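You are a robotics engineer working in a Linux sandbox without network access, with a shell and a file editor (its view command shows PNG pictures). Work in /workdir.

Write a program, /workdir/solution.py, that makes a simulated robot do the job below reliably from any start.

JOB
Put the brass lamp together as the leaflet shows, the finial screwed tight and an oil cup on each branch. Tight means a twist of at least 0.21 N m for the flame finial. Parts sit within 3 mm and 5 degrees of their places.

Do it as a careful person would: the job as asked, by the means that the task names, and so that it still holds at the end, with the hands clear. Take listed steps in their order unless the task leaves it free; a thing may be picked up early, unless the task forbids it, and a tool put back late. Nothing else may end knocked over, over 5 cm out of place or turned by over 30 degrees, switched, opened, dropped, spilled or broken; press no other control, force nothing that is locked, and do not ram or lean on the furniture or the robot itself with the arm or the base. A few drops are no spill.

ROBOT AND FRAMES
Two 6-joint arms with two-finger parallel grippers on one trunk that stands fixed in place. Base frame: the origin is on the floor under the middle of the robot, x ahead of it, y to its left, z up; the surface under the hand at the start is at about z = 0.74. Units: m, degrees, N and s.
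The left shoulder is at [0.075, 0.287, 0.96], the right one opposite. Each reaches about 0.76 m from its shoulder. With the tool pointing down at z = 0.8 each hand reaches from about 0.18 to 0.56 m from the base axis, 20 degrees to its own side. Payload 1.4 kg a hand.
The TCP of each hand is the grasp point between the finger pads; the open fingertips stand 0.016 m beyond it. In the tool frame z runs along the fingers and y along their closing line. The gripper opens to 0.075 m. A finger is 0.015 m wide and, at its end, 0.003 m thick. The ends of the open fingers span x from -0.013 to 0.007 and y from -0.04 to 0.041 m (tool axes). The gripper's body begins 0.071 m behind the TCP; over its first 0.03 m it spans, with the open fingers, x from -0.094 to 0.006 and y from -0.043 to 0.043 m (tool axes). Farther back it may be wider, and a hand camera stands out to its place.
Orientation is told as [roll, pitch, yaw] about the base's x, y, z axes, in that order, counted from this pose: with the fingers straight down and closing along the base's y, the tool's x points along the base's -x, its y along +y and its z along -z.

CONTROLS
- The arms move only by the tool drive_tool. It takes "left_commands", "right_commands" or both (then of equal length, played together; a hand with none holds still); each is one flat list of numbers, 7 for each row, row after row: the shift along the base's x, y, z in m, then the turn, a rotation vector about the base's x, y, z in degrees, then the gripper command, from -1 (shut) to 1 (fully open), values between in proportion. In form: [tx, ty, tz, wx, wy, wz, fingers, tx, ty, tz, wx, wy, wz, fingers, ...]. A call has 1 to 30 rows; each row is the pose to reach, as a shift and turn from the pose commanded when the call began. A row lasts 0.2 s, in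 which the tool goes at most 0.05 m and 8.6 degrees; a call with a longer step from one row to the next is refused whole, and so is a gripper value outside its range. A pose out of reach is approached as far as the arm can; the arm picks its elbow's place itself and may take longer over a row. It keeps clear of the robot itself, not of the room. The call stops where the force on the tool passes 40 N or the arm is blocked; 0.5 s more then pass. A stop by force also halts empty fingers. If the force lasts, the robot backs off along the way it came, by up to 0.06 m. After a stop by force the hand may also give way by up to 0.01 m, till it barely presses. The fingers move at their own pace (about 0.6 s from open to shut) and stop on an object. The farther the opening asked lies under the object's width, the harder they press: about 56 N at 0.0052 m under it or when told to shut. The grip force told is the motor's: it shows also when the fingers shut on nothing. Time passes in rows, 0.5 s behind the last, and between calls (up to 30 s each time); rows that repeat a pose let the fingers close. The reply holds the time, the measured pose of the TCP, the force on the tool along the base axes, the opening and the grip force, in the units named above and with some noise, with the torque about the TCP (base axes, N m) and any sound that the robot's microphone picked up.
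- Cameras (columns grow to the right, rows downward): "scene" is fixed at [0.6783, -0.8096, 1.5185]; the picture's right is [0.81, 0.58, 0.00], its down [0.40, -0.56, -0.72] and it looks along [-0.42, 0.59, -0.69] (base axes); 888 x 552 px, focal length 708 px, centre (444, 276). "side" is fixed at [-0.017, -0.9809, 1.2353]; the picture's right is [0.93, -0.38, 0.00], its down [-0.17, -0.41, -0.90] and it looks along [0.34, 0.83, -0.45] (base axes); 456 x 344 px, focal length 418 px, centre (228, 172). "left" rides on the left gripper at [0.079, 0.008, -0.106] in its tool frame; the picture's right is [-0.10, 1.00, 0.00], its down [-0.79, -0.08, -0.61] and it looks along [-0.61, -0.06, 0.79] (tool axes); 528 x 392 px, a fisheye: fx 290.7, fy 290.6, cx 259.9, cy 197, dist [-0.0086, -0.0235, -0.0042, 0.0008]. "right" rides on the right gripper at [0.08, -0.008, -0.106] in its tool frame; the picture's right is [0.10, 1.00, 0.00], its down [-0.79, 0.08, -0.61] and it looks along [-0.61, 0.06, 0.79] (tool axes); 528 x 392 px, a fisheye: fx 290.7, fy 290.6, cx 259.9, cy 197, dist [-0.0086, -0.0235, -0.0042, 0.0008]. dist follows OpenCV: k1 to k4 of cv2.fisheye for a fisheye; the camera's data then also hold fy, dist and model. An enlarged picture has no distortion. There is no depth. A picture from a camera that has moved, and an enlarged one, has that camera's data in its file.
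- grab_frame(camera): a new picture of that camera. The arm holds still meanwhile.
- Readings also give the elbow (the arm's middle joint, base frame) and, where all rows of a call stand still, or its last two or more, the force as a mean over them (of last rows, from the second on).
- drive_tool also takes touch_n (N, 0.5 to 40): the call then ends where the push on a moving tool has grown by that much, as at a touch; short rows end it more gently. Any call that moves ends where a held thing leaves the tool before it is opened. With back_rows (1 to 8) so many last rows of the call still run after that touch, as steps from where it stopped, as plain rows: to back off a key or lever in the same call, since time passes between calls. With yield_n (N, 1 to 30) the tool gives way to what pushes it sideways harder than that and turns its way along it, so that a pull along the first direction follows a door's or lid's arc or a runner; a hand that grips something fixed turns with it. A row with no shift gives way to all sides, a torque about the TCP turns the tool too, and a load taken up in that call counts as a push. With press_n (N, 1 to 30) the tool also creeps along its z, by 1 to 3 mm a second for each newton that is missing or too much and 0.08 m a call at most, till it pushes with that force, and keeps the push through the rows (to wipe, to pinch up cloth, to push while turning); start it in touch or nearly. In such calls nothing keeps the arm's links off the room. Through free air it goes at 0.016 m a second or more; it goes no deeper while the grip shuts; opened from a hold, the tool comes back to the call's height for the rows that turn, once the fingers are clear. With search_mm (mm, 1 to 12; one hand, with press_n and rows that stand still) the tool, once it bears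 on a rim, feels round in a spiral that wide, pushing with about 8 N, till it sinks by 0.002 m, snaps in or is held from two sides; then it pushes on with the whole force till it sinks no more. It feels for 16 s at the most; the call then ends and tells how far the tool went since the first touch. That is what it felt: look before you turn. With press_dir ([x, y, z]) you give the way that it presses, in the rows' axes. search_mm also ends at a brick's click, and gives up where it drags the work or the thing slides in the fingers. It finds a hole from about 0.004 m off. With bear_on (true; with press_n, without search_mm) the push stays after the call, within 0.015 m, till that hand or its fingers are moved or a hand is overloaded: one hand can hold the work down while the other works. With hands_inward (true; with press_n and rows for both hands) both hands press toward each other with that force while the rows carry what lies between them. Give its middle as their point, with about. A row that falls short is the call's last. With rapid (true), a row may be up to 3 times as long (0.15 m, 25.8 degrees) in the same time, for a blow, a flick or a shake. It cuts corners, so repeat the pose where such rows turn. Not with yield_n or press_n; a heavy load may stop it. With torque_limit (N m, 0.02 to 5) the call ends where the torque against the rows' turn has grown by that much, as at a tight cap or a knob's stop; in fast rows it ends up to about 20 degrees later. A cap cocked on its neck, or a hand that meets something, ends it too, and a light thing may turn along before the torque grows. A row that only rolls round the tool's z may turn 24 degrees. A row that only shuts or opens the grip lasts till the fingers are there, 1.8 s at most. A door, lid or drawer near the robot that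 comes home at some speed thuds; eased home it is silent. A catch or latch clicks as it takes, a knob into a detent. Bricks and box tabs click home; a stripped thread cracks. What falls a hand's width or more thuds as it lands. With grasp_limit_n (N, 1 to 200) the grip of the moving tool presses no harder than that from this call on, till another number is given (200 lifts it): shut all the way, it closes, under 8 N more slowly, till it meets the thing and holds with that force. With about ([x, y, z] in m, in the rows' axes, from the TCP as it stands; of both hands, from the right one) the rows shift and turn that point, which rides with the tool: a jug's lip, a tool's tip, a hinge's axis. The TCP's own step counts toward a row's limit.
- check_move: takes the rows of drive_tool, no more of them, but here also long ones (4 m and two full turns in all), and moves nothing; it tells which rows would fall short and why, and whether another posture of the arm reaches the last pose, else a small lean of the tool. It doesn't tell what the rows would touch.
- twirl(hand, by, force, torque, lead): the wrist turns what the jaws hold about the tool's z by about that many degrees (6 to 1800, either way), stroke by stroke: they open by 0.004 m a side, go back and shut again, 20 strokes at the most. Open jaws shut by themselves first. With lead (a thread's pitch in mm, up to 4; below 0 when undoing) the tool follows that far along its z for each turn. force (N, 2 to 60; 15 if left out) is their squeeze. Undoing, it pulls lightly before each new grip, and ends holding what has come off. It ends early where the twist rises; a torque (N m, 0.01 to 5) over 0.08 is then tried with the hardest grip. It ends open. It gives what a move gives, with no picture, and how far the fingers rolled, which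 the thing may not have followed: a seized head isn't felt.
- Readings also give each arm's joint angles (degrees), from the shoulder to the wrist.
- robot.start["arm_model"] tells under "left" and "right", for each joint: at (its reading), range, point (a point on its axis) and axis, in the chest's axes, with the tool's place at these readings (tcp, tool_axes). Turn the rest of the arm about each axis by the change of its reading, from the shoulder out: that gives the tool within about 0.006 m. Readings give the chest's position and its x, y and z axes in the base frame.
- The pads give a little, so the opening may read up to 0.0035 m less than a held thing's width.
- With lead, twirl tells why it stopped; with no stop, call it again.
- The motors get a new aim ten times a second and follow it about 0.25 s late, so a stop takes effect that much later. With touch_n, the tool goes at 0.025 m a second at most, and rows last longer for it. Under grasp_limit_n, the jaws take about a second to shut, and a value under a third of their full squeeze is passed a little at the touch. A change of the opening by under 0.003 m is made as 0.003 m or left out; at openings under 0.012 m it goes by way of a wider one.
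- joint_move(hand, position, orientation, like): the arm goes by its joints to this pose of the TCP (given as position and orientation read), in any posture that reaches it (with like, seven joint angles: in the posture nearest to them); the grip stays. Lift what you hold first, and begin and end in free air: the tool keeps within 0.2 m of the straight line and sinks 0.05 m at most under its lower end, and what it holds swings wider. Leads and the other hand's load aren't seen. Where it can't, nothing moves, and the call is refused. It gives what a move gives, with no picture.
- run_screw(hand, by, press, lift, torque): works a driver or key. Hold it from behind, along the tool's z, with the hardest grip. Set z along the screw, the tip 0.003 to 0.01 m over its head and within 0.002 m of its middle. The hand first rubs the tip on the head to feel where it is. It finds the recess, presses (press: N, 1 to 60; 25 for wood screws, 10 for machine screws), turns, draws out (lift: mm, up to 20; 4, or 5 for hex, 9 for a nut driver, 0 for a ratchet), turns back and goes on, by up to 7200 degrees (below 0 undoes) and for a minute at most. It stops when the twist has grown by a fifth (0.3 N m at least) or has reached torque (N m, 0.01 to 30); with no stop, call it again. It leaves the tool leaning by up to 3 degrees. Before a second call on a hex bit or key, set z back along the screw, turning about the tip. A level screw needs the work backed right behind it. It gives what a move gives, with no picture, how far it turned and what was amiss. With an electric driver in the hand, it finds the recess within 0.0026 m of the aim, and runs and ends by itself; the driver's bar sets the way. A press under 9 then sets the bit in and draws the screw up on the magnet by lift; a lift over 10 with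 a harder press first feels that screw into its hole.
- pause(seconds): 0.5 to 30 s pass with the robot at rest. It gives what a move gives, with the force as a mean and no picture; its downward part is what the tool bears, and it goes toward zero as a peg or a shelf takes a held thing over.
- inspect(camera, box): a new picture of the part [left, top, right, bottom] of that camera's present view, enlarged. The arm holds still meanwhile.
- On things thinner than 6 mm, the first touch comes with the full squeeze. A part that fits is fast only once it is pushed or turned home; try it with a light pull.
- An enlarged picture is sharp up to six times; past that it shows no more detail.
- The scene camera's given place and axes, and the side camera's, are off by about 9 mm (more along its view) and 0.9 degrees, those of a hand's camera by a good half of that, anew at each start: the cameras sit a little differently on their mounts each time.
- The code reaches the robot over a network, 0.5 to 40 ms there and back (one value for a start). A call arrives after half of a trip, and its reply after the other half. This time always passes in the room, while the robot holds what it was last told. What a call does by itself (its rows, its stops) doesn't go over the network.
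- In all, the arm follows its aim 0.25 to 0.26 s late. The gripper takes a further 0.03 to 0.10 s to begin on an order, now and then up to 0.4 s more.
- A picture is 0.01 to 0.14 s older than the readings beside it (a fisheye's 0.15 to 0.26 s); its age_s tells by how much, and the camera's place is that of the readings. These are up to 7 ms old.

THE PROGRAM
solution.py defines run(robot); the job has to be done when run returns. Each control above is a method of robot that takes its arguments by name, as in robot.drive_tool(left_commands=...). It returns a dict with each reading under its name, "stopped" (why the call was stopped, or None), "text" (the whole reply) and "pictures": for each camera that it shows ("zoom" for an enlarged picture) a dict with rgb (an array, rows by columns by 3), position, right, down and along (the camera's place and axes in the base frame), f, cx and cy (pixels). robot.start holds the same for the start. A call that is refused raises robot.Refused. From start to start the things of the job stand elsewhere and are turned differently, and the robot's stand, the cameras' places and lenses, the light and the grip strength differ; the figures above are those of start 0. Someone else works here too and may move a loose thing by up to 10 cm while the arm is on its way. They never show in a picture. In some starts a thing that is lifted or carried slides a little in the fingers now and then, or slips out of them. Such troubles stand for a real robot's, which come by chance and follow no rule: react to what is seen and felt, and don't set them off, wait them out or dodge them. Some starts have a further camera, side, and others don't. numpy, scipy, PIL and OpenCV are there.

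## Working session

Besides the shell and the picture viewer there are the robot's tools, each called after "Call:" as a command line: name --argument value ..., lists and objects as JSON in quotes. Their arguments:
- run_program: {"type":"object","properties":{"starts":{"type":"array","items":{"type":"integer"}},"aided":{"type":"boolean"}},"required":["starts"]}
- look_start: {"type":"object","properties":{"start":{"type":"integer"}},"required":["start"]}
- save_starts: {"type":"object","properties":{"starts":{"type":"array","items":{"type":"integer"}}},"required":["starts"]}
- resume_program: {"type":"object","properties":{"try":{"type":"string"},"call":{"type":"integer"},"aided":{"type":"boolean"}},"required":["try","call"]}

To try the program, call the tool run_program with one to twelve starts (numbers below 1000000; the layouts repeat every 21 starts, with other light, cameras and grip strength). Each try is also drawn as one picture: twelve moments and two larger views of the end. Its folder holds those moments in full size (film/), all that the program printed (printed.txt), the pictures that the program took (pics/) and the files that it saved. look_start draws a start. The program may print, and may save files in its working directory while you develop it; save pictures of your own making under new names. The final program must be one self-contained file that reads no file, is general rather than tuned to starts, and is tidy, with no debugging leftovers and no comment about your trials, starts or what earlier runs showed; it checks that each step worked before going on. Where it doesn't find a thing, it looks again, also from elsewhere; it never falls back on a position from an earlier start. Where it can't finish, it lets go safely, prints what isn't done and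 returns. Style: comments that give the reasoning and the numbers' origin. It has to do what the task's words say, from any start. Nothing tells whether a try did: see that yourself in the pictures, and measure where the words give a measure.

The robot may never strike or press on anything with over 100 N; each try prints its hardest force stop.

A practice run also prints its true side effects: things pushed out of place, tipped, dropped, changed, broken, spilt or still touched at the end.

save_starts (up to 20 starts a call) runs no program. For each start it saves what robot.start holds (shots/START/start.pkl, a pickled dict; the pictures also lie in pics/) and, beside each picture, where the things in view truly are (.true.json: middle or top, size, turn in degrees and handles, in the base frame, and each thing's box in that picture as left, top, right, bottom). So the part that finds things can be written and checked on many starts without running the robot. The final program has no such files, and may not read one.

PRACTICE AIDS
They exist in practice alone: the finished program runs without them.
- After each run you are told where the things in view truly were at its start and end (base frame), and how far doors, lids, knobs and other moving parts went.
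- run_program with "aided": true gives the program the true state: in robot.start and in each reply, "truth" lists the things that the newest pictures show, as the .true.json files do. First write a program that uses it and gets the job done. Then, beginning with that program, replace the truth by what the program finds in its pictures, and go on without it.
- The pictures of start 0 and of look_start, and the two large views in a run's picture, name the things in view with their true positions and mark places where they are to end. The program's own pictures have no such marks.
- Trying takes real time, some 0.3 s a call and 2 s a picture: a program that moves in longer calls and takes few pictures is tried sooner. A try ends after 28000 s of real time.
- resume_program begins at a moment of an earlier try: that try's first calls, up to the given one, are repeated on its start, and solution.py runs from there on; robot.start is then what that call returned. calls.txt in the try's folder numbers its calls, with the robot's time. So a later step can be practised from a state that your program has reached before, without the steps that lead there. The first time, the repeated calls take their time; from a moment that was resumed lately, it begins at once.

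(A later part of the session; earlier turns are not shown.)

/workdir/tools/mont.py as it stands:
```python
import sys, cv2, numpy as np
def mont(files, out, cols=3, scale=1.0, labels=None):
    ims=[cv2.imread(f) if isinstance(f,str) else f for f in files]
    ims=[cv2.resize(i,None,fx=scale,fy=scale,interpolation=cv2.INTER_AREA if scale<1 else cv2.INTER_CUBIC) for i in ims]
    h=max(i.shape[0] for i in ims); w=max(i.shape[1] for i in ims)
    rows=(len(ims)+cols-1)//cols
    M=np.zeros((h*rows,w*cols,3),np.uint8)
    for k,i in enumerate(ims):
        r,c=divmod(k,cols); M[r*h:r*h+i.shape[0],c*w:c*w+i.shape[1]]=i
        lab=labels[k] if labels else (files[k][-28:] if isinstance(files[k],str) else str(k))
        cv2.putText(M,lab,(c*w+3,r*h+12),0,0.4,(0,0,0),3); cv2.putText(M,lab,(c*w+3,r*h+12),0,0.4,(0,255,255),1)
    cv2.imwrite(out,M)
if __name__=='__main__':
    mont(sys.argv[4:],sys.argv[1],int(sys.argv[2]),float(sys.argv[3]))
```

```bash
cd /workdir; awk '$2>1150 && $2<1340' runs/049_start178/calls.txt | grep -v check_move | awk '{printf "%s:%s:%s ", $1,$2,substr($4,1,4)}' | fold -w 200; echo; ls runs/049_start178/pics | wc -l; ls runs/049_start178/pics | tail -3; cat tools/near.py
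```

```text
1142:1152.3:driv 1143:1152.3:insp 1145:1153.5:driv 1146:1154.8:driv 1148:1156.0:driv 1150:1157.1:driv 1152:1158.2:driv 1154:1159.3:driv 1156:1160.4:driv 1158:1161.5:driv 1160:1162.7:driv 1162:1163.8:d
riv 1164:1164.9:driv 1166:1166.0:driv 1168:1167.1:driv 1170:1168.3:driv 1172:1169.4:driv 1174:1170.5:driv 1176:1171.6:driv 1178:1172.7:driv 1180:1173.8:driv 1182:1175.0:driv 1184:1176.1:driv 1186:1177
.2:driv 1188:1178.3:driv 1190:1179.5:driv 1192:1180.6:driv 1194:1181.7:driv 1196:1182.8:driv 1198:1183.9:driv 1199:1185.2:driv 1201:1190.4:driv 1202:1190.4:insp 1204:1194.0:driv 1205:1195.3:driv 1207:
1196.4:driv 1209:1197.5:driv 1211:1198.6:driv 1213:1199.8:driv 1215:1200.9:driv 1217:1202.0:driv 1219:1203.1:driv 1221:1204.2:driv 1223:1205.3:driv 1225:1206.5:driv 1227:1207.6:driv 1228:1208.9:driv 1
230:1214.0:driv 1231:1214.0:insp 1233:1215.2:driv 1234:1216.5:driv 1236:1217.6:driv 1238:1218.8:driv 1240:1219.9:driv 1242:1221.0:driv 1244:1222.1:driv 1246:1223.2:driv 1248:1224.3:driv 1250:1225.5:dr
iv 1252:1226.6:driv 1254:1227.7:driv 1256:1228.8:driv 1257:1230.1:driv 1259:1233.7:driv 1260:1233.7:insp 1262:1236.0:driv 1263:1236.0:insp 1264:1236.1:grab 1266:1243.3:driv 1268:1244.6:driv 1269:1245.
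9:driv 1271:1248.9:driv 1272:1248.9:insp 1274:1250.4:driv 1275:1250.4:insp 1277:1251.6:driv 1278:1252.7:driv 1279:1253.8:driv 1280:1255.6:driv 1282:1257.8:driv 1283:1257.8:insp 1285:1264.4:driv 1287:1
269.6:driv 1288:1269.6:insp 1289:1269.7:insp 1290:1270.0:insp 1291:1270.2:insp 1293:1271.8:driv 1295:1272.9:driv 1296:1274.0:driv 1298:1275.2:driv 1299:1275.2:insp 1300:1275.2:insp 1302:1276.4:driv 13
03:1277.6:driv 1304:1278.7:driv 1305:1278.7:insp 1306:1278.8:insp 1308:1280.6:driv 1310:1282.3:driv 1311:1282.3:insp 1312:1282.3:insp 1314:1284.1:driv 1316:1287.5:driv 1318:1288.6:driv 1319:1289.7:dri
v 1321:1291.7:driv 1322:1291.7:insp 1323:1291.8:insp 1324:1291.8:insp 1325:1291.9:insp 1326:1291.9:grab 1328:1296.7:driv 1329:1298.0:driv 1331:1301.6:driv 1332:1301.6:insp 1334:1303.2:driv 1335:1303.2
:insp 1337:1304.3:driv 1338:1305.6:driv 1340:1307.7:driv 1341:1307.8:insp 1343:1313.6:driv 1345:1318.2:driv 1346:1318.2:insp 1347:1318.3:insp 1348:1318.4:insp 1350:1319.8:driv 1352:1320.9:driv 1354:13
22.0:driv 1355:1322.0:insp 1356:1322.1:insp 1358:1323.9:driv 1360:1325.6:driv 1361:1325.6:insp 1362:1325.7:insp 1364:1329.0:driv 1366:1330.2:driv 1367:1331.5:driv 1369:1333.5:driv 1370:1333.5:insp 137
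1:1333.5:insp 1372:1333.6:insp 1373:1333.6:insp 1374:1333.7:grab 1376:1338.7:driv 
756
986_zoom.png
995_zoom.json
995_zoom.png
"""near.py RUN x y z [from to] : zoom pictures aimed near a point"""
import sys,glob,json,re,numpy as np
from PIL import Image
def near(run,p,lo=0,hi=1e9,within=0.035):
    out=[]
    for f in sorted(glob.glob(f'/workdir/runs/{run}/pics/*_zoom.json'),key=lambda f:int(re.search(r'(\d+)_zoom',f).group(1))):
        n=int(re.search(r'(\d+)_zoom',f).group(1))
        if not lo<=n<=hi: continue
        j=json.load(open(f)); w,h=Image.open(f[:-5]+'.png').size
        d=np.array(p)-j['position']; z=d@j['along']
        e=np.hypot(j['cx']+j['f']*(d@j['right'])/z-w/2,j['cy']+j['f']*(d@j['down'])/z-h/2)*z/j['f']
        if z>0 and e<within: out.append((n,f[:-5]+'.png',np.linalg.norm(d)))
    return out
if __name__=='__main__':
    for n,f,d in near(sys.argv[1],[float(x) for x in sys.argv[2:5]],*map(int,sys.argv[5:])): print(f)
```

```bash
cd /workdir; ls runs/049_start178/pics | grep -v json | sort -n | awk -F_ '$1>1080 && $1<1380' | tr '\n' ' '; python3 tools/mont.py /tmp/m.jpg 4 0.6 $(for n in 1143 1202 1231 1260 1263 1290 1322; do ls runs/049_start178/pics/${n}_*.png; done)
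```

```text
1099_zoom.png 1158_zoom.png 1193_zoom.png 1253_zoom.png 1282_zoom.png 1311_zoom.png 1314_zoom.png 1315_scene.png 1323_zoom.png 1326_zoom.png 1334_zoom.png 1339_zoom.png 1340_zoom.png 1341_zoom.png 1342_zoom.png 1350_zoom.png 1351_zoom.png 1356_zoom.png 1357_zoom.png 1362_zoom.png 1363_zoom.png 1373_zoom.png 1374_zoom.png 1375_zoom.png 1376_zoom.png 1377_scene.png ls: cannot access 'runs/049_start178/pics/1143_*.png': No such file or directory
ls: cannot access 'runs/049_start178/pics/1202_*.png': No such file or directory
ls: cannot access 'runs/049_start178/pics/1231_*.png': No such file or directory
ls: cannot access 'runs/049_start178/pics/1260_*.png': No such file or directory
ls: cannot access 'runs/049_start178/pics/1263_*.png': No such file or directory
ls: cannot access 'runs/049_start178/pics/1290_*.png': No such file or directory
ls: cannot access 'runs/049_start178/pics/1322_*.png': No such file or directory
Traceback (most recent call last):
  File "/workdir/tools/mont.py", line 14, in <module>
    mont(sys.argv[4:],sys.argv[1],int(sys.argv[2]),float(sys.argv[3]))
    ~~~~^^^^^^^^^^^^^^^^^^^^^^^^^^^^^^^^^^^^^^^^^^^^^^^^^^^^^^^^^^^^^^
  File "/workdir/tools/mont.py", line 5, in mont
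    h=max(i.shape[0] for i in ims); w=max(i.shape[1] for i in ims)
ValueError: max() iterable argument is empty
```

```bash
cd /workdir; P=runs/049_start178/pics; python3 tools/mont.py /tmp/m.jpg 4 0.7 $P/1099_zoom.png $P/1158_zoom.png $P/1193_zoom.png $P/1253_zoom.png $P/1282_zoom.png $P/1311_zoom.png $P/1314_zoom.png $P/1339_zoom.png; ls $P | grep -v json | sort -n | awk -F_ '$1>700 && $1<1100' | tr '\n' ' '
```

```text
702_zoom.png 709_zoom.png 710_zoom.png 711_zoom.png 717_zoom.png 718_zoom.png 725_zoom.png 726_zoom.png 729_zoom.png 730_zoom.png 735_zoom.png 736_zoom.png 737_zoom.png 747_zoom.png 748_zoom.png 749_zoom.png 750_zoom.png 751_scene.png 757_zoom.png 764_zoom.png 765_zoom.png 766_zoom.png 767_scene.png 771_zoom.png 774_zoom.png 780_zoom.png 785_zoom.png 786_zoom.png 787_zoom.png 788_zoom.png 791_zoom.png 792_zoom.png 812_zoom.png 813_zoom.png 814_zoom.png 815_zoom.png 816_scene.png 822_zoom.png 825_zoom.png 831_zoom.png 837_zoom.png 838_zoom.png 839_zoom.png 840_zoom.png 841_zoom.png 844_zoom.png 845_zoom.png 860_zoom.png 861_zoom.png 862_zoom.png 863_zoom.png 864_scene.png 871_zoom.png 874_zoom.png 880_zoom.png 885_zoom.png 886_zoom.png 887_zoom.png 890_zoom.png 891_zoom.png 894_zoom.png 895_zoom.png 896_zoom.png 902_zoom.png 903_zoom.png 904_zoom.png 905_zoom.png 906_scene.png 912_zoom.png 915_zoom.png 918_zoom.png 921_zoom.png 924_zoom.png 927_zoom.png 930_zoom.png 939_zoom.png 949_zoom.png 958_zoom.png 967_zoom.png 977_zoom.png 986_zoom.png 995_zoom.png 1005_zoom.png 1014_zoom.png 1023_zoom.png 1032_zoom.png 1042_zoom.png 1051_zoom.png 1060_zoom.png 1069_zoom.png 1099_zoom.png 
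```

View /tmp/m.jpg

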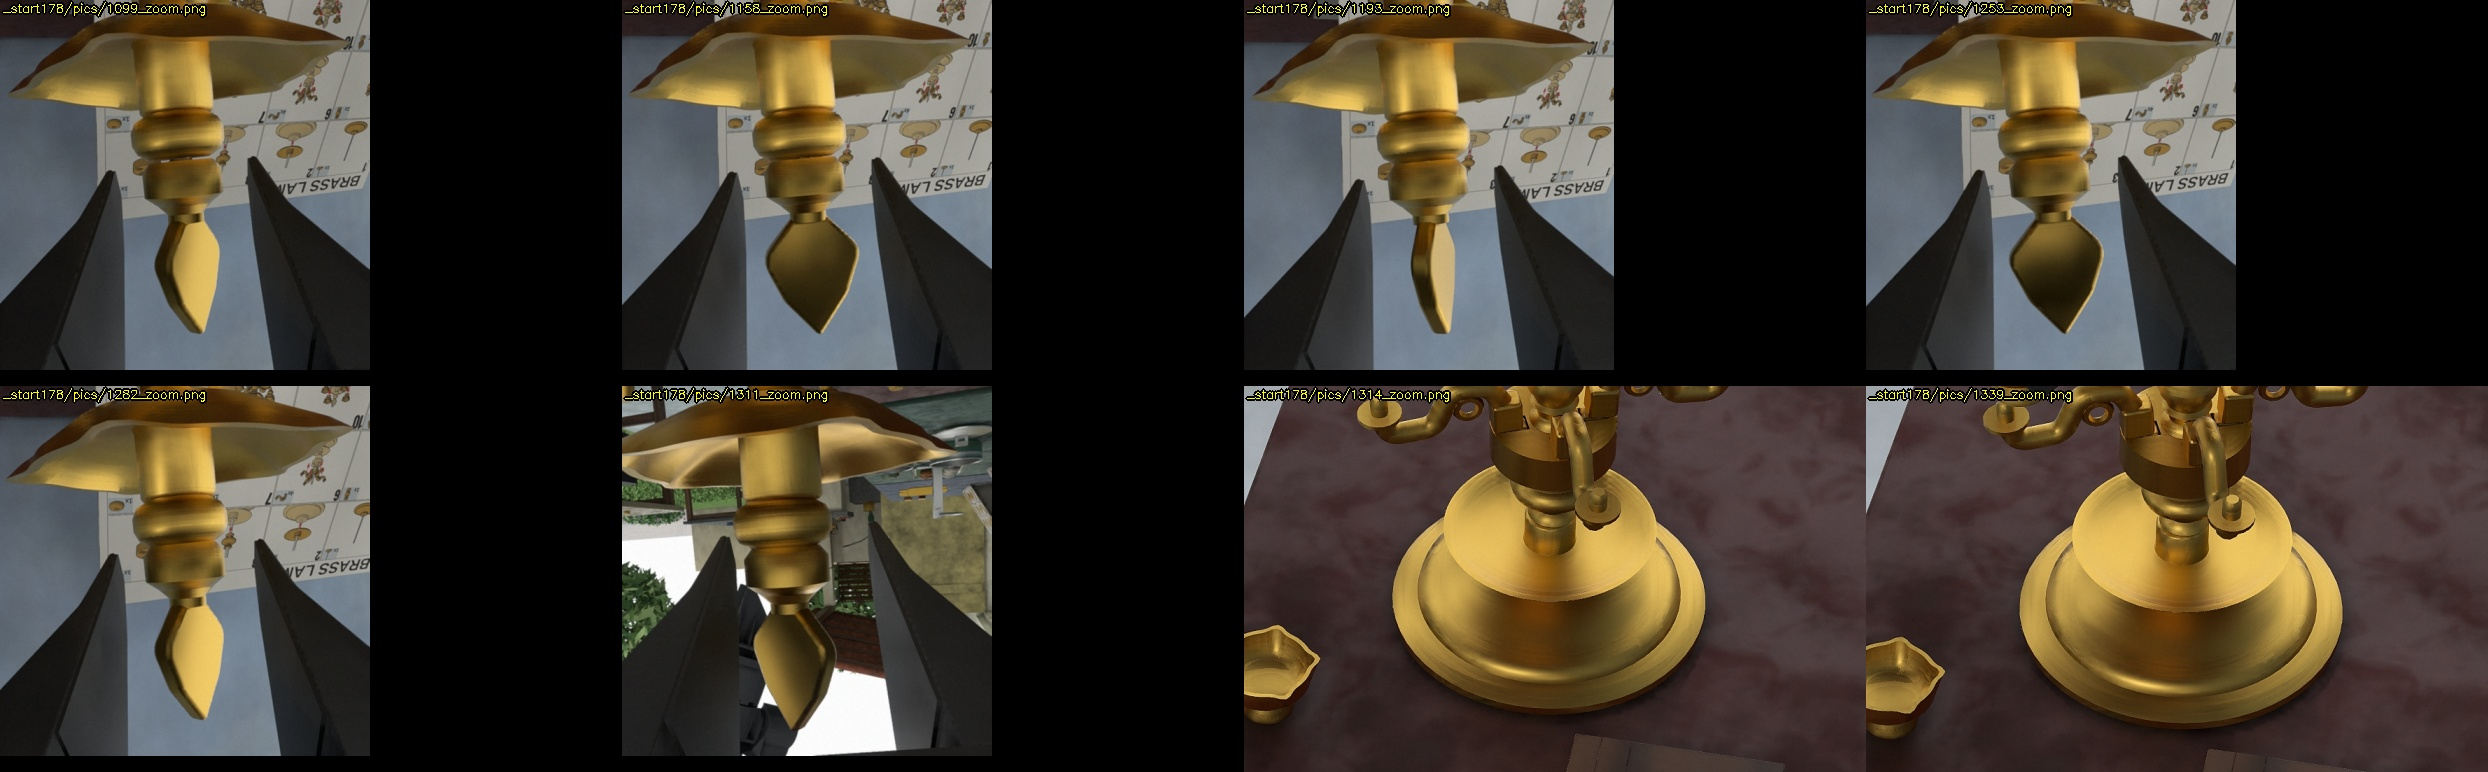

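Call:
run_program --starts '[181,182,183,184,185,186,187,188,189,190,191,192]'

```text
start 181: the program ran to its end; ended at 1459 s after 1475 calls; force stops 0; side effects: none; picture: runs/050_start181/film.png
truly, at the start (base frame, m): lamp foot middle [0.489, -0.042, 0.849], turned -91.0 degrees; drip dish middle [0.449, 0.285, 0.75], turned -72.0 degrees; stout lamp stem middle [0.362, -0.056, 0.76], turned -71.0 degrees; branch ring middle [0.659, -0.023, 0.749], turned 86.0 degrees; slim lamp stem middle [0.534, 0.105, 0.765], turned 35.0 degrees; star oil bowl middle [0.625, 0.283, 0.753], turned -37.0 degrees; lamp bead middle [0.386, 0.154, 0.747], turned 90.0 degrees; lamp branch middle [0.499, -0.413, 0.748], turned -11.0 degrees; small oil cup middle [0.599, 0.128, 0.754], turned -16.0 degrees; lamp branch middle [0.619, -0.26, 0.766], turned -136.0 degrees; small oil cup middle [0.433, -0.325, 0.754], turned -58.0 degrees; lamp branch middle [0.671, -0.426, 0.748], turned 151.0 degrees; small oil cup middle [0.38, -0.21, 0.754], turned 20.0 degrees; lamp branch middle [0.444, -0.192, 0.753], turned 79.0 degrees; small oil cup middle [0.528, -0.512, 0.754], turned -57.0 degrees; flame finial middle [0.419, 0.086, 0.749], turned -33.0 degrees
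truly, at the end (base frame, m): lamp foot middle [0.488, -0.042, 0.849], turned -94.0 degrees; drip dish middle [0.488, -0.042, 0.79], turned -40.0 degrees; stout lamp stem middle [0.489, -0.042, 0.82], turned -1.0 degrees; branch ring middle [0.488, -0.042, 0.849], turned 136.0 degrees; slim lamp stem middle [0.488, -0.042, 0.883], turned 76.0 degrees; star oil bowl middle [0.488, -0.042, 0.921], turned -58.0 degrees; lamp bead middle [0.488, -0.042, 0.941], turned 10.0 degrees; lamp branch middle [0.453, -0.08, 0.864], turned -134.0 degrees; small oil cup middle [0.546, 0.015, 0.89], turned -148.0 degrees; lamp branch middle [0.525, -0.078, 0.864], turned -44.0 degrees; small oil cup middle [0.547, -0.098, 0.89], turned 84.0 degrees; lamp branch middle [0.452, -0.006, 0.864], turned 136.0 degrees; small oil cup middle [0.431, 0.014, 0.89], turned 17.0 degrees; lamp branch middle [0.524, -0.006, 0.864], turned 46.0 degrees; small oil cup middle [0.432, -0.101, 0.89], turned 23.0 degrees; flame finial middle [0.488, -0.042, 0.978], turned -54.0 degrees
Mishap in fitting a dish: the left arm was stopped: stopped in row 6 (left hand): the held thing left the tool; the commanded pose is now the measured one.
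Mishap in fitting a cup: the left arm was stopped: stopped in row 21 (left hand): the held thing left the tool; the commanded pose is now the measured one.
The lamp is together, and its finial is tight at 0.52 N m.

start 182: the program ran to its end; ended at 1454 s after 1484 calls; force stops 0; side effects: none; picture: runs/050_start182/film.png
truly, at the start (base frame, m): lamp foot middle [0.45, -0.01, 0.849], turned -90.0 degrees; drip dish middle [0.625, 0.138, 0.75], turned 121.0 degrees; stout lamp stem middle [0.377, 0.098, 0.76], turned 179.0 degrees; branch ring middle [0.529, 0.302, 0.749], turned -168.0 degrees; slim lamp stem middle [0.483, 0.119, 0.765], turned -22.0 degrees; star oil bowl middle [0.375, 0.327, 0.753], turned 129.0 degrees; lamp bead middle [0.516, 0.397, 0.747], turned -100.0 degrees; lamp branch middle [0.351, -0.294, 0.748], turned -42.0 degrees; small oil cup middle [0.59, -0.008, 0.754], turned -20.0 degrees; lamp branch middle [0.614, -0.374, 0.748], turned 45.0 degrees; small oil cup middle [0.402, -0.134, 0.754], turned 24.0 degrees; lamp branch middle [0.326, -0.136, 0.748], turned -96.0 degrees; small oil cup middle [0.706, -0.182, 0.754], turned 105.0 degrees; lamp branch middle [0.456, -0.414, 0.748], turned -47.0 degrees; small oil cup middle [0.356, -0.407, 0.754], turned 157.0 degrees; flame finial middle [0.327, -0.039, 0.749], turned 16.0 degrees
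truly, at the end (base frame, m): lamp foot middle [0.45, -0.01, 0.849], turned -90.0 degrees; drip dish middle [0.45, -0.01, 0.79], turned 59.0 degrees; stout lamp stem middle [0.45, -0.01, 0.82], turned 176.0 degrees; branch ring middle [0.451, -0.01, 0.849], turned 65.0 degrees; slim lamp stem middle [0.451, -0.01, 0.883], turned 163.0 degrees; star oil bowl middle [0.45, -0.01, 0.921], turned 14.0 degrees; lamp bead middle [0.45, -0.01, 0.941], turned -175.0 degrees; lamp branch middle [0.497, -0.032, 0.864], turned -25.0 degrees; small oil cup middle [0.486, 0.063, 0.89], turned -19.0 degrees; lamp branch middle [0.404, 0.012, 0.864], turned 155.0 degrees; small oil cup middle [0.378, 0.024, 0.89], turned 68.0 degrees; lamp branch middle [0.429, -0.056, 0.864], turned -115.0 degrees; small oil cup middle [0.524, -0.044, 0.89], turned 153.0 degrees; lamp branch middle [0.473, 0.037, 0.864], turned 65.0 degrees; small oil cup middle [0.417, -0.083, 0.89], turned 170.0 degrees; flame finial middle [0.45, -0.01, 0.978], turned -42.0 degrees
Mishap in fitting a cup: the cup is not where it was.
The lamp is together, and its finial is tight at 0.31 N m.

start 183: the program ran to its end; ended at 1662 s after 1581 calls; force stops 0; side effects: none; picture: runs/050_start183/film.png
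truly, at the start (base frame, m): lamp foot middle [0.45, 0.09, 0.849], turned -90.0 degrees; drip dish middle [0.572, 0.279, 0.75], turned 167.0 degrees; stout lamp stem middle [0.359, 0.297, 0.76], turned 180.0 degrees; branch ring middle [0.434, 0.27, 0.749], turned -147.0 degrees; slim lamp stem middle [0.461, 0.362, 0.765], turned 51.0 degrees; star oil bowl middle [0.593, 0.427, 0.753], turned 130.0 degrees; lamp bead middle [0.53, 0.574, 0.747], turned -76.0 degrees; lamp branch middle [0.631, -0.162, 0.748], turned 67.0 degrees; small oil cup middle [0.341, -0.053, 0.754], turned -101.0 degrees; lamp branch middle [0.435, -0.085, 0.748], turned 75.0 degrees; small oil cup middle [0.574, 0.031, 0.754], turned 169.0 degrees; lamp branch middle [0.593, 0.105, 0.748], turned -176.0 degrees; small oil cup middle [0.383, -0.166, 0.754], turned -124.0 degrees; lamp branch middle [0.689, 0.022, 0.748], turned -122.0 degrees; small oil cup middle [0.458, -0.282, 0.754], turned 75.0 degrees; flame finial middle [0.328, 0.186, 0.749], turned 162.0 degrees
truly, at the end (base frame, m): lamp foot middle [0.45, 0.09, 0.849], turned -90.0 degrees; drip dish middle [0.45, 0.09, 0.79], turned 77.0 degrees; stout lamp stem middle [0.451, 0.09, 0.82], turned 179.0 degrees; branch ring middle [0.451, 0.09, 0.849], turned 171.0 degrees; slim lamp stem middle [0.451, 0.09, 0.883], turned -175.0 degrees; star oil bowl middle [0.45, 0.09, 0.921], turned 75.0 degrees; lamp bead middle [0.45, 0.09, 0.941], turned -126.0 degrees; lamp branch middle [0.4, 0.099, 0.864], turned 171.0 degrees; small oil cup middle [0.465, 0.17, 0.89], turned -120.0 degrees; lamp branch middle [0.459, 0.141, 0.864], turned 81.0 degrees; small oil cup middle [0.531, 0.076, 0.89], turned -176.0 degrees;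 lamp branch middle [0.442, 0.04, 0.864], turned -99.0 degrees; small oil cup middle [0.371, 0.103, 0.89], turned -90.0 degrees; lamp branch middle [0.502, 0.082, 0.864], turned -9.0 degrees; small oil cup middle [0.438, 0.011, 0.89], turned 100.0 degrees; flame finial middle [0.45, 0.09, 0.978], turned -3.0 degrees
Mishap in fitting a branch: the right arm is held up.
Mishap in fitting a cup: the cup is not in the fingers as it should be.
The lamp is together, and its finial is tight at 0.39 N m.

start 184: the program ran to its end; ended at 1436 s after 1420 calls; force stops 0; side effects: none; picture: runs/050_start184/film.png
truly, at the start (base frame, m): lamp foot middle [0.45, -0.11, 0.849], turned -90.0 degrees; drip dish middle [0.578, 0.047, 0.75], turned -93.0 degrees; stout lamp stem middle [0.593, -0.14, 0.76], turned -1.0 degrees; branch ring middle [0.353, 0.089, 0.749], turned -61.0 degrees; slim lamp stem middle [0.664, -0.098, 0.765], turned 171.0 degrees; star oil bowl middle [0.617, 0.224, 0.753], turned 120.0 degrees; lamp bead middle [0.518, 0.186, 0.747], turned 109.0 degrees; lamp branch middle [0.638, -0.332, 0.748], turned 86.0 degrees; small oil cup middle [0.407, -0.226, 0.754], turned -2.0 degrees; lamp branch middle [0.457, -0.575, 0.748], turned -159.0 degrees; small oil cup middle [0.332, -0.402, 0.754], turned -65.0 degrees; lamp branch middle [0.385, -0.294, 0.748], turned -23.0 degrees; small oil cup middle [0.325, -0.067, 0.754], turned 158.0 degrees; lamp branch middle [0.505, -0.481, 0.748], turned 155.0 degrees; small oil cup middle [0.432, -0.47, 0.754], turned -13.0 degrees; flame finial middle [0.393, 0.211, 0.749], turned 80.0 degrees
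truly, at the end (base frame, m): lamp foot middle [0.45, -0.11, 0.849], turned -90.0 degrees; drip dish middle [0.45, -0.11, 0.79], turned -127.0 degrees; stout lamp stem middle [0.45, -0.11, 0.82], turned 11.0 degrees; branch ring middle [0.45, -0.11, 0.849], turned -74.0 degrees; slim lamp stem middle [0.45, -0.11, 0.883], turned 166.0 degrees; star oil bowl middle [0.45, -0.11, 0.921], turned 72.0 degrees; lamp bead middle [0.45, -0.11, 0.941], turned 47.0 degrees; lamp branch middle [0.499, -0.096, 0.864], turned 16.0 degrees; small oil cup middle [0.528, -0.087, 0.89], turned 67.0 degrees; lamp branch middle [0.4, -0.125, 0.864], turned -164.0 degrees; small oil cup middle [0.473, -0.188, 0.89], turned -22.0 degrees; lamp branch middle [0.436, -0.06, 0.864], turned 106.0 degrees; small oil cup middle [0.428, -0.032, 0.89], turned -178.0 degrees; lamp branch middle [0.464, -0.159, 0.864], turned -74.0 degrees; small oil cup middle [0.372, -0.133, 0.89], turned -18.0 degrees; flame finial middle [0.45, -0.11, 0.978], turned 50.0 degrees
Mishap in fitting a cup: the cup is not where it was.
The lamp is together, and its finial is tight at 0.39 N m.

start 185: the program ran to its end; ended at 1836 s after 1719 calls; force stops 0; side effects: none; picture: runs/050_start185/film.png
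truly, at the start (base frame, m): lamp foot middle [0.526, 0.009, 0.849], turned -93.0 degrees; drip dish middle [0.555, 0.166, 0.75], turned -4.0 degrees; stout lamp stem middle [0.416, 0.269, 0.76], turned -99.0 degrees; branch ring middle [0.378, 0.022, 0.749], turned 14.0 degrees; slim lamp stem middle [0.511, 0.34, 0.765], turned -178.0 degrees; star oil bowl middle [0.353, 0.428, 0.753], turned 164.0 degrees; lamp bead middle [0.355, 0.262, 0.747], turned 98.0 degrees; lamp branch middle [0.403, -0.141, 0.748], turned 87.0 degrees; small oil cup middle [0.662, -0.139, 0.754], turned -78.0 degrees; lamp branch middle [0.48, -0.151, 0.753], turned -85.0 degrees; small oil cup middle [0.43, -0.409, 0.754], turned 83.0 degrees; lamp branch middle [0.688, -0.004, 0.748], turned 72.0 degrees; small oil cup middle [0.566, -0.362, 0.754], turned -103.0 degrees; lamp branch middle [0.464, -0.284, 0.748], turned -1.0 degrees; small oil cup middle [0.37, -0.269, 0.754], turned -91.0 degrees; flame finial middle [0.448, 0.156, 0.749], turned 36.0 degrees
truly, at the end (base frame, m): lamp foot middle [0.526, 0.009, 0.849], turned -93.0 degrees; drip dish middle [0.526, 0.009, 0.79], turned -7.0 degrees; stout lamp stem middle [0.526, 0.009, 0.82], turned 159.0 degrees; branch ring middle [0.527, 0.009, 0.849], turned 123.0 degrees; slim lamp stem middle [0.526, 0.009, 0.883], turned -115.0 degrees; star oil bowl middle [0.526, 0.009, 0.921], turned 42.0 degrees; lamp bead middle [0.526, 0.008, 0.941], turned 106.0 degrees; lamp branch middle [0.499, 0.052, 0.864], turned 123.0 degrees; small oil cup middle [0.595, 0.053, 0.89], turned -106.0 degrees; lamp branch middle [0.569, 0.037, 0.864], turned 33.0 degrees; small oil cup middle [0.572, -0.058, 0.89], turned -133.0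 degrees; lamp branch middle [0.484, -0.02, 0.864], turned -147.0 degrees; small oil cup middle [0.46, -0.036, 0.89], turned -45.0 degrees; lamp branch middle [0.555, -0.034, 0.864], turned -57.0 degrees; small oil cup middle [0.483, 0.076, 0.89], turned -116.0 degrees; flame finial middle [0.526, 0.009, 0.978], turned 11.0 degrees
Mishap in fitting a cup: the left arm was stopped: stopped in row 7 (left hand): the held thing left the tool; the commanded pose is now the measured one.
Mishap in fitting a cup: the right arm was stopped: stopped in row 6 (right hand): the held thing left the tool; the commanded pose is now the measured one.
The lamp is together, and its finial is tight at 0.46 N m.

start 186: the program ran to its end; ended at 1670 s after 1171 calls; force stops 0; side effects: none; picture: runs/050_start186/film.png
truly, at the start (base frame, m): lamp foot middle [0.497, 0.046, 0.849], turned -88.0 degrees; drip dish middle [0.652, 0.236, 0.75], turned -28.0 degrees; stout lamp stem middle [0.641, 0.063, 0.76], turned -92.0 degrees; branch ring middle [0.473, 0.384, 0.749], turned 93.0 degrees; slim lamp stem middle [0.416, 0.224, 0.765], turned -68.0 degrees; star oil bowl middle [0.661, 0.449, 0.753], turned 120.0 degrees; lamp bead middle [0.495, 0.191, 0.747], turned 81.0 degrees; lamp branch middle [0.577, -0.101, 0.753], turned 8.0 degrees; small oil cup middle [0.441, -0.192, 0.754], turned 97.0 degrees; lamp branch middle [0.595, -0.316, 0.748], turned 57.0 degrees; small oil cup middle [0.419, -0.315, 0.754], turned 35.0 degrees; lamp branch middle [0.743, -0.144, 0.753], turned -31.0 degrees; small oil cup middle [0.362, -0.185, 0.754], turned -99.0 degrees; lamp branch middle [0.729, -0.046, 0.748], turned 98.0 degrees; small oil cup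 middle [0.409, -0.084, 0.754], turned 42.0 degrees; flame finial middle [0.37, 0.023, 0.749], turned 46.0 degrees
truly, at the end (base frame, m): lamp foot middle [0.497, 0.046, 0.849], turned -88.0 degrees; drip dish middle [0.496, 0.047, 0.79], turned -83.0 degrees; stout lamp stem middle [0.497, 0.046, 0.82], turned -128.0 degrees; branch ring middle [0.497, 0.046, 0.849], turned -20.0 degrees; slim lamp stem middle [0.497, 0.046, 0.883], turned 176.0 degrees; star oil bowl middle [0.661, 0.449, 0.753], turned 120.0 degrees; lamp bead middle [0.495, 0.191, 0.747], turned 81.0 degrees; lamp branch middle [0.515, 0.094, 0.864], turned 70.0 degrees; small oil cup middle [0.441, -0.192, 0.754], turned 97.0 degrees; lamp branch middle [0.449, 0.064, 0.864], turned 160.0 degrees; small oil cup middle [0.419, -0.315, 0.754], turned 35.0 degrees; lamp branch middle [0.546, 0.029, 0.864], turned -20.0 degrees; small oil cup middle [0.362, -0.185, 0.754], turned -99.0 degrees; lamp branch middle [0.777, -0.127, 0.748], turned 133.0 degrees; small oil cup middle [0.409, -0.084, 0.754], turned 42.0 degrees; flame finial middle [0.37, 0.023, 0.749], turned 46.0 degrees
Not done: fitting a branch, turning the branches into reach, fitting a bowl, fitting a bead, fitting a finial, tightening the finial, fitting a cup, fitting a cup, fitting a cup, fitting a cup, looking the lamp over.

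start 187: the program ran to its end; ended at 1470 s after 1490 calls; force stops 0; side effects: none; picture: runs/050_start187/film.png
truly, at the start (base frame, m): lamp foot middle [0.45, -0.29, 0.849], turned -95.0 degrees; drip dish middle [0.519, -0.127, 0.75], turned -86.0 degrees; stout lamp stem middle [0.349, -0.064, 0.76], turned -19.0 degrees; branch ring middle [0.334, 0.045, 0.749], turned -92.0 degrees; slim lamp stem middle [0.467, 0.131, 0.765], turned 178.0 degrees; star oil bowl middle [0.586, 0.018, 0.753], turned 41.0 degrees; lamp bead middle [0.44, 0.042, 0.747], turned -69.0 degrees; lamp branch middle [0.325, -0.456, 0.748], turned -89.0 degrees; small oil cup middle [0.616, -0.318, 0.754], turned -154.0 degrees; lamp branch middle [0.291, -0.665, 0.748], turned -80.0 degrees; small oil cup middle [0.406, -0.425, 0.754], turned -51.0 degrees; lamp branch middle [0.444, -0.64, 0.748], turned -60.0 degrees; small oil cup middle [0.4, -0.538, 0.754], turned -164.0 degrees; lamp branch middle [0.31, -0.299, 0.753], turned 100.0 degrees; small oil cup middle [0.567, -0.711, 0.754], turned -144.0 degrees; flame finial middle [0.611, -0.192, 0.749], turned 47.0 degrees
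truly, at the end (base frame, m): lamp foot middle [0.45, -0.29, 0.849], turned -96.0 degrees; drip dish middle [0.451, -0.29, 0.79], turned -143.0 degrees; stout lamp stem middle [0.451, -0.29, 0.82], turned -78.0 degrees; branch ring middle [0.451, -0.289, 0.849], turned 92.0 degrees; slim lamp stem middle [0.451, -0.29, 0.883], turned -75.0 degrees; star oil bowl middle [0.451, -0.29, 0.921], turned 1.0 degrees; lamp bead middle [0.451, -0.29, 0.941], turned -114.0 degrees; lamp branch middle [0.4, -0.291, 0.864], turned -178.0 degrees; small oil cup middle [0.454, -0.371, 0.89], turned -151.0 degrees; lamp branch middle [0.45, -0.238, 0.864], turned 92.0 degrees; small oil cup middle [0.45, -0.208, 0.89], turned -127.0 degrees; lamp branch middle [0.502, -0.288, 0.864], turned 2.0 degrees; small oil cup middle [0.37, -0.292, 0.89], turned 178.0 degrees; lamp branch middle [0.453, -0.341, 0.864], turned -88.0 degrees; small oil cup middle [0.533, -0.287, 0.89], turned 177.0 degrees; flame finial middle [0.45, -0.29, 0.978], turned -2.0 degrees
Mishap in fitting a finial: the finial is not where it was.
The lamp is together, and its finial is tight at 0.39 N m.

start 188: the program ran to its end; ended at 1787 s after 2000 calls; force stops 0; side effects: lp branch1 on the floor; picture: runs/050_start188/film.png
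truly, at the start (base frame, m): lamp foot middle [0.478, -0.052, 0.849], turned -74.0 degrees; drip dish middle [0.556, 0.159, 0.75], turned -55.0 degrees; stout lamp stem middle [0.403, 0.077, 0.76], turned 85.0 degrees; branch ring middle [0.415, 0.196, 0.749], turned -74.0 degrees; slim lamp stem middle [0.424, 0.416, 0.765], turned 66.0 degrees; star oil bowl middle [0.602, 0.38, 0.753], turned 178.0 degrees; lamp bead middle [0.534, 0.282, 0.747], turned -164.0 degrees; lamp branch middle [0.386, -0.387, 0.748], turned -131.0 degrees; small oil cup middle [0.667, -0.051, 0.754], turned -138.0 degrees; lamp branch middle [0.734, -0.206, 0.748], turned 163.0 degrees; small oil cup middle [0.693, -0.398, 0.754], turned 24.0 degrees; lamp branch middle [0.535, -0.293, 0.768], turned -11.0 degrees; small oil cup middle [0.404, -0.287, 0.754], turned 33.0 degrees; lamp branch middle [0.41, -0.532, 0.748], turned 43.0 degrees; small oil cup middle [0.525, -0.449, 0.754], turned -29.0 degrees; flame finial middle [0.424, -0.204, 0.749], turned 12.0 degrees
truly, at the end (base frame, m): lamp foot middle [0.478, -0.052, 0.849], turned -74.0 degrees; drip dish middle [0.478, -0.052, 0.79], turned -83.0 degrees; stout lamp stem middle [0.478, -0.052, 0.82], turned 62.0 degrees; branch ring middle [0.478, -0.053, 0.849], turned 54.0 degrees; slim lamp stem middle [0.477, -0.053, 0.883], turned -179.0 degrees; star oil bowl middle [0.602, 0.38, 0.753], turned 178.0 degrees; lamp bead middle [0.534, 0.282, 0.747], turned -164.0 degrees; lamp branch middle [0.52, -0.082, 0.865], turned -35.0 degrees; small oil cup middle [0.457, 0.124, 0.754], turned -138.0 degrees; lamp branch middle [0.656, 0.638, 0.008], turned -115.0 degrees; small oil cup middle [0.693, -0.398, 0.754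], turned 24.0 degrees; lamp branch middle [0.508, -0.012, 0.864], turned 54.0 degrees; small oil cup middle [0.404, -0.287, 0.754], turned 33.0 degrees; lamp branch middle [0.448, -0.095, 0.864], turned -126.0 degrees; small oil cup middle [0.525, -0.449, 0.754], turned -29.0 degrees; flame finial middle [0.424, -0.204, 0.749], turned 12.0 degrees
Mishap in fitting a dish: the left arm was stopped: stopped in row 7 (left hand): the held thing left the tool; the commanded pose is now the measured one.
Mishap in fitting a branch: a pose is out of the right arm's reach.
Mishap in fitting a branch: the left arm was stopped: stopped in row 8 (left hand): the held thing left the tool; the commanded pose is now the measured one.
Mishap in fitting a branch: the branch is out of reach.
Mishap in fitting a branch: the branch is out of reach.
Mishap in fitting a branch: the branch is not where it was.
Mishap in fitting a branch: not found: branch.
Mishap in fitting a branch: the branch is out of reach.
Not done: fitting a branch, turning the branches into reach, fitting a bowl, fitting a bead, fitting a finial, tightening the finial, fitting a cup, fitting a cup, fitting a cup, fitting a cup, looking the lamp over.

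start 189: the program ran to its end; ended at 1376 s after 1361 calls; force stops 0; side effects: none; picture: runs/050_start189/film.png
truly, at the start (base frame, m): lamp foot middle [0.293, -0.113, 0.849], turned 173.0 degrees; drip dish middle [0.48, 0.073, 0.75], turned -162.0 degrees; stout lamp stem middle [0.252, 0.227, 0.76], turned -108.0 degrees; branch ring middle [0.364, 0.075, 0.749], turned 166.0 degrees; slim lamp stem middle [0.486, -0.074, 0.765], turned 49.0 degrees; star oil bowl middle [0.413, 0.248, 0.753], turned -13.0 degrees; lamp bead middle [0.301, 0.322, 0.747], turned 110.0 degrees; lamp branch middle [0.587, -0.21, 0.748], turned -106.0 degrees; small oil cup middle [0.49, -0.145, 0.754], turned -30.0 degrees; lamp branch middle [0.486, -0.243, 0.748], turned -54.0 degrees; small oil cup middle [0.239, -0.256, 0.754], turned 56.0 degrees; lamp branch middle [0.335, -0.224, 0.753], turned 179.0 degrees; small oil cup middle [0.29, -0.555, 0.754], turned 54.0 degrees; lamp branch middle [0.547, -0.363, 0.748], turned -45.0 degrees; small oil cup middle [0.239, -0.427, 0.754], turned -44.0 degrees; flame finial middle [0.514, 0.255, 0.749], turned 170.0 degrees
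truly, at the end (base frame, m): lamp foot middle [0.292, -0.111, 0.849], turned 170.0 degrees; drip dish middle [0.292, -0.112, 0.79], turned 137.0 degrees; stout lamp stem middle [0.292, -0.112, 0.82], turned -90.0 degrees; branch ring middle [0.292, -0.111, 0.849], turned -56.0 degrees; slim lamp stem middle [0.292, -0.112, 0.883], turned -116.0 degrees; star oil bowl middle [0.292, -0.112, 0.921], turned -12.0 degrees; lamp bead middle [0.292, -0.112, 0.941], turned -43.0 degrees; lamp branch middle [0.249, -0.14, 0.864], turned -146.0 degrees; small oil cup middle [0.338, -0.178, 0.89], turned 10.0 degrees; lamp branch middle [0.263, -0.069, 0.864], turned 124.0 degrees; small oil cup middle [0.225, -0.156, 0.89], turned -8.0 degrees; lamp branch middle [0.334, -0.082, 0.864], turned 34.0 degrees; small oil cup middle [0.359, -0.065, 0.89], turned 168.0 degrees; lamp branch middle [0.321, -0.154, 0.864], turned -56.0 degrees; small oil cup middle [0.247, -0.044, 0.89], turned -169.0 degrees; flame finial middle [0.292, -0.111, 0.978], turned 8.0 degrees
The lamp is together, and its finial is tight at 0.44 N m.

start 190: the program ran to its end; ended at 1427 s after 1427 calls; force stops 0; side effects: none; picture: runs/050_start190/film.png
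truly, at the start (base frame, m): lamp foot middle [0.501, 0.038, 0.849], turned 75.0 degrees; drip dish middle [0.513, 0.278, 0.75], turned -7.0 degrees; stout lamp stem middle [0.365, 0.032, 0.76], turned 136.0 degrees; branch ring middle [0.361, 0.117, 0.749], turned 176.0 degrees; slim lamp stem middle [0.383, 0.296, 0.765], turned 48.0 degrees; star oil bowl middle [0.59, 0.423, 0.753], turned 38.0 degrees; lamp bead middle [0.444, 0.377, 0.747], turned -165.0 degrees; lamp branch middle [0.393, 0.206, 0.748], turned -4.0 degrees; small oil cup middle [0.708, 0.046, 0.754], turned 167.0 degrees; lamp branch middle [0.419, -0.264, 0.748], turned -1.0 degrees; small oil cup middle [0.648, -0.328, 0.754], turned -159.0 degrees; lamp branch middle [0.513, -0.171, 0.767], turned 10.0 degrees; small oil cup middle [0.382, -0.393, 0.754], turned 1.0 degrees; lamp branch middle [0.432, -0.183, 0.748], turned -159.0 degrees; small oil cup middle [0.376, -0.113, 0.754], turned -179.0 degrees; flame finial middle [0.7, -0.185, 0.749], turned -1.0 degrees
truly, at the end (base frame, m): lamp foot middle [0.501, 0.038, 0.849], turned 74.0 degrees; drip dish middle [0.5, 0.038, 0.79], turned -53.0 degrees; stout lamp stem middle [0.501, 0.037, 0.82], turned 134.0 degrees; branch ring middle [0.501, 0.038, 0.849], turned 118.0 degrees; slim lamp stem middle [0.501, 0.037, 0.883], turned -31.0 degrees; star oil bowl middle [0.501, 0.038, 0.921], turned 3.0 degrees; lamp bead middle [0.501, 0.038, 0.941], turned -142.0 degrees; lamp branch middle [0.546, 0.062, 0.864], turned 28.0 degrees; small oil cup middle [0.573, 0.076, 0.89], turned 171.0 degrees; lamp branch middle [0.477, 0.083, 0.864], turned 118.0 degrees; small oil cup middle [0.429, 0.0, 0.89], turned -108.0 degrees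; lamp branch middle [0.525, -0.007, 0.864], turned -62.0 degrees; small oil cup middle [0.539, -0.033, 0.89], turned 154.0 degrees; lamp branch middle [0.455, 0.014, 0.864], turned -152.0 degrees; small oil cup middle [0.463, 0.109, 0.89], turned 158.0 degrees; flame finial middle [0.501, 0.038, 0.978], turned 142.0 degrees
The lamp is together, and its finial is tight at 0.42 N m.

start 191: the program ran to its end; ended at 1579 s after 1558 calls; force stops 0; side effects: none; picture: runs/050_start191/film.png
truly, at the start (base frame, m): lamp foot middle [0.45, 0.09, 0.849], turned -90.0 degrees; drip dish middle [0.529, 0.25, 0.75], turned 16.0 degrees; stout lamp stem middle [0.422, 0.359, 0.76], turned -62.0 degrees; branch ring middle [0.405, 0.276, 0.749], turned -38.0 degrees; slim lamp stem middle [0.325, 0.237, 0.765], turned -41.0 degrees; star oil bowl middle [0.548, 0.407, 0.753], turned -98.0 degrees; lamp bead middle [0.332, 0.382, 0.747], turned -39.0 degrees; lamp branch middle [0.337, -0.277, 0.748], turned 28.0 degrees; small oil cup middle [0.62, -0.257, 0.754], turned 172.0 degrees; lamp branch middle [0.439, -0.253, 0.748], turned -2.0 degrees; small oil cup middle [0.583, 0.056, 0.754], turned -63.0 degrees; lamp branch middle [0.343, 0.073, 0.748], turned -93.0 degrees; small oil cup middle [0.336, -0.183, 0.754], turned -86.0 degrees; lamp branch middle [0.389, -0.095, 0.748], turned 131.0 degrees; small oil cup middle [0.727, -0.041, 0.754], turned -44.0 degrees; flame finial middle [0.64, 0.14, 0.749], turned 178.0 degrees
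truly, at the end (base frame, m): lamp foot middle [0.45, 0.09, 0.849], turned -90.0 degrees; drip dish middle [0.45, 0.09, 0.79], turned -58.0 degrees; stout lamp stem middle [0.451, 0.09, 0.82], turned -67.0 degrees; branch ring middle [0.45, 0.089, 0.849], turned 50.0 degrees; slim lamp stem middle [0.45, 0.09, 0.883], turned -28.0 degrees; star oil bowl middle [0.45, 0.09, 0.921], turned -154.0 degrees; lamp bead middle [0.45, 0.09, 0.941], turned -23.0 degrees; lamp branch middle [0.417, 0.05, 0.864], turned -130.0 degrees; small oil cup middle [0.398, 0.028, 0.89], turned -133.0 degrees; lamp branch middle [0.49, 0.057, 0.864], turned -40.0 degrees; small oil cup middle [0.503, 0.151, 0.89], turned -148.0 degrees; lamp branch middle [0.484, 0.128, 0.864], turned 50.0 degrees; small oil cup middle [0.388, 0.141, 0.89], turned -74.0 degrees; lamp branch middle [0.411, 0.122, 0.864], turned 140.0 degrees; small oil cup middle [0.513, 0.038, 0.89], turned 11.0 degrees; flame finial middle [0.45, 0.09, 0.978], turned 18.0 degrees
Mishap in fitting a ring: the left arm was stopped: stopped in row 5 (left hand): the held thing left the tool; the commanded pose is now the measured one.
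Mishap in fitting a cup: the cup is not in the fingers as it should be.
The lamp is together, and its finial is tight at 0.37 N m.

start 192: the program ran to its end; ended at 1397 s after 1369 calls; force stops 0; side effects: none; picture: runs/050_start192/film.png
truly, at the start (base frame, m): lamp foot middle [0.388, -0.106, 0.849], turned -93.0 degrees; drip dish middle [0.544, 0.038, 0.75], turned 101.0 degrees; stout lamp stem middle [0.269, 0.068, 0.76], turned -4.0 degrees; branch ring middle [0.423, 0.243, 0.749], turned -14.0 degrees; slim lamp stem middle [0.562, 0.239, 0.765], turned -179.0 degrees; star oil bowl middle [0.378, 0.083, 0.753], turned 62.0 degrees; lamp bead middle [0.337, 0.239, 0.747], turned 76.0 degrees; lamp branch middle [0.537, -0.107, 0.748], turned 19.0 degrees; small oil cup middle [0.255, -0.103, 0.754], turned -10.0 degrees; lamp branch middle [0.425, -0.348, 0.767], turned 39.0 degrees; small oil cup middle [0.287, -0.303, 0.754], turned -62.0 degrees; lamp branch middle [0.515, -0.454, 0.748], turned 174.0 degrees; small oil cup middle [0.359, -0.522, 0.754], turned 75.0 degrees; lamp branch middle [0.299, -0.413, 0.748], turned -30.0 degrees; small oil cup middle [0.571, -0.264, 0.754], turned 66.0 degrees; flame finial middle [0.311, -0.229, 0.749], turned -97.0 degrees
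truly, at the end (base frame, m): lamp foot middle [0.388, -0.106, 0.849], turned -93.0 degrees; drip dish middle [0.387, -0.107, 0.79], turned 127.0 degrees; stout lamp stem middle [0.388, -0.106, 0.82], turned 52.0 degrees; branch ring middle [0.387, -0.106, 0.849], turned 169.0 degrees; slim lamp stem middle [0.388, -0.107, 0.883], turned -61.0 degrees; star oil bowl middle [0.388, -0.106, 0.921], turned 54.0 degrees; lamp bead middle [0.388, -0.107, 0.941], turned 54.0 degrees; lamp branch middle [0.337, -0.096, 0.864], turned 169.0 degrees; small oil cup middle [0.404, -0.026, 0.89], turned 40.0 degrees; lamp branch middle [0.377, -0.156, 0.864], turned -101.0 degrees; small oil cup middle [0.468, -0.121, 0.89], turned 14.0 degrees; lamp branch middle [0.397, -0.056, 0.864], turned 79.0 degrees; small oil cup middle [0.308, -0.09, 0.89], turned 67.0 degrees; lamp branch middle [0.438, -0.116, 0.864], turned -11.0 degrees; small oil cup middle [0.372, -0.186, 0.89], turned 141.0 degrees; flame finial middle [0.388, -0.106, 0.978], turned -13.0 degrees
The lamp is together, and its finial is tight at 0.40 N m.
```

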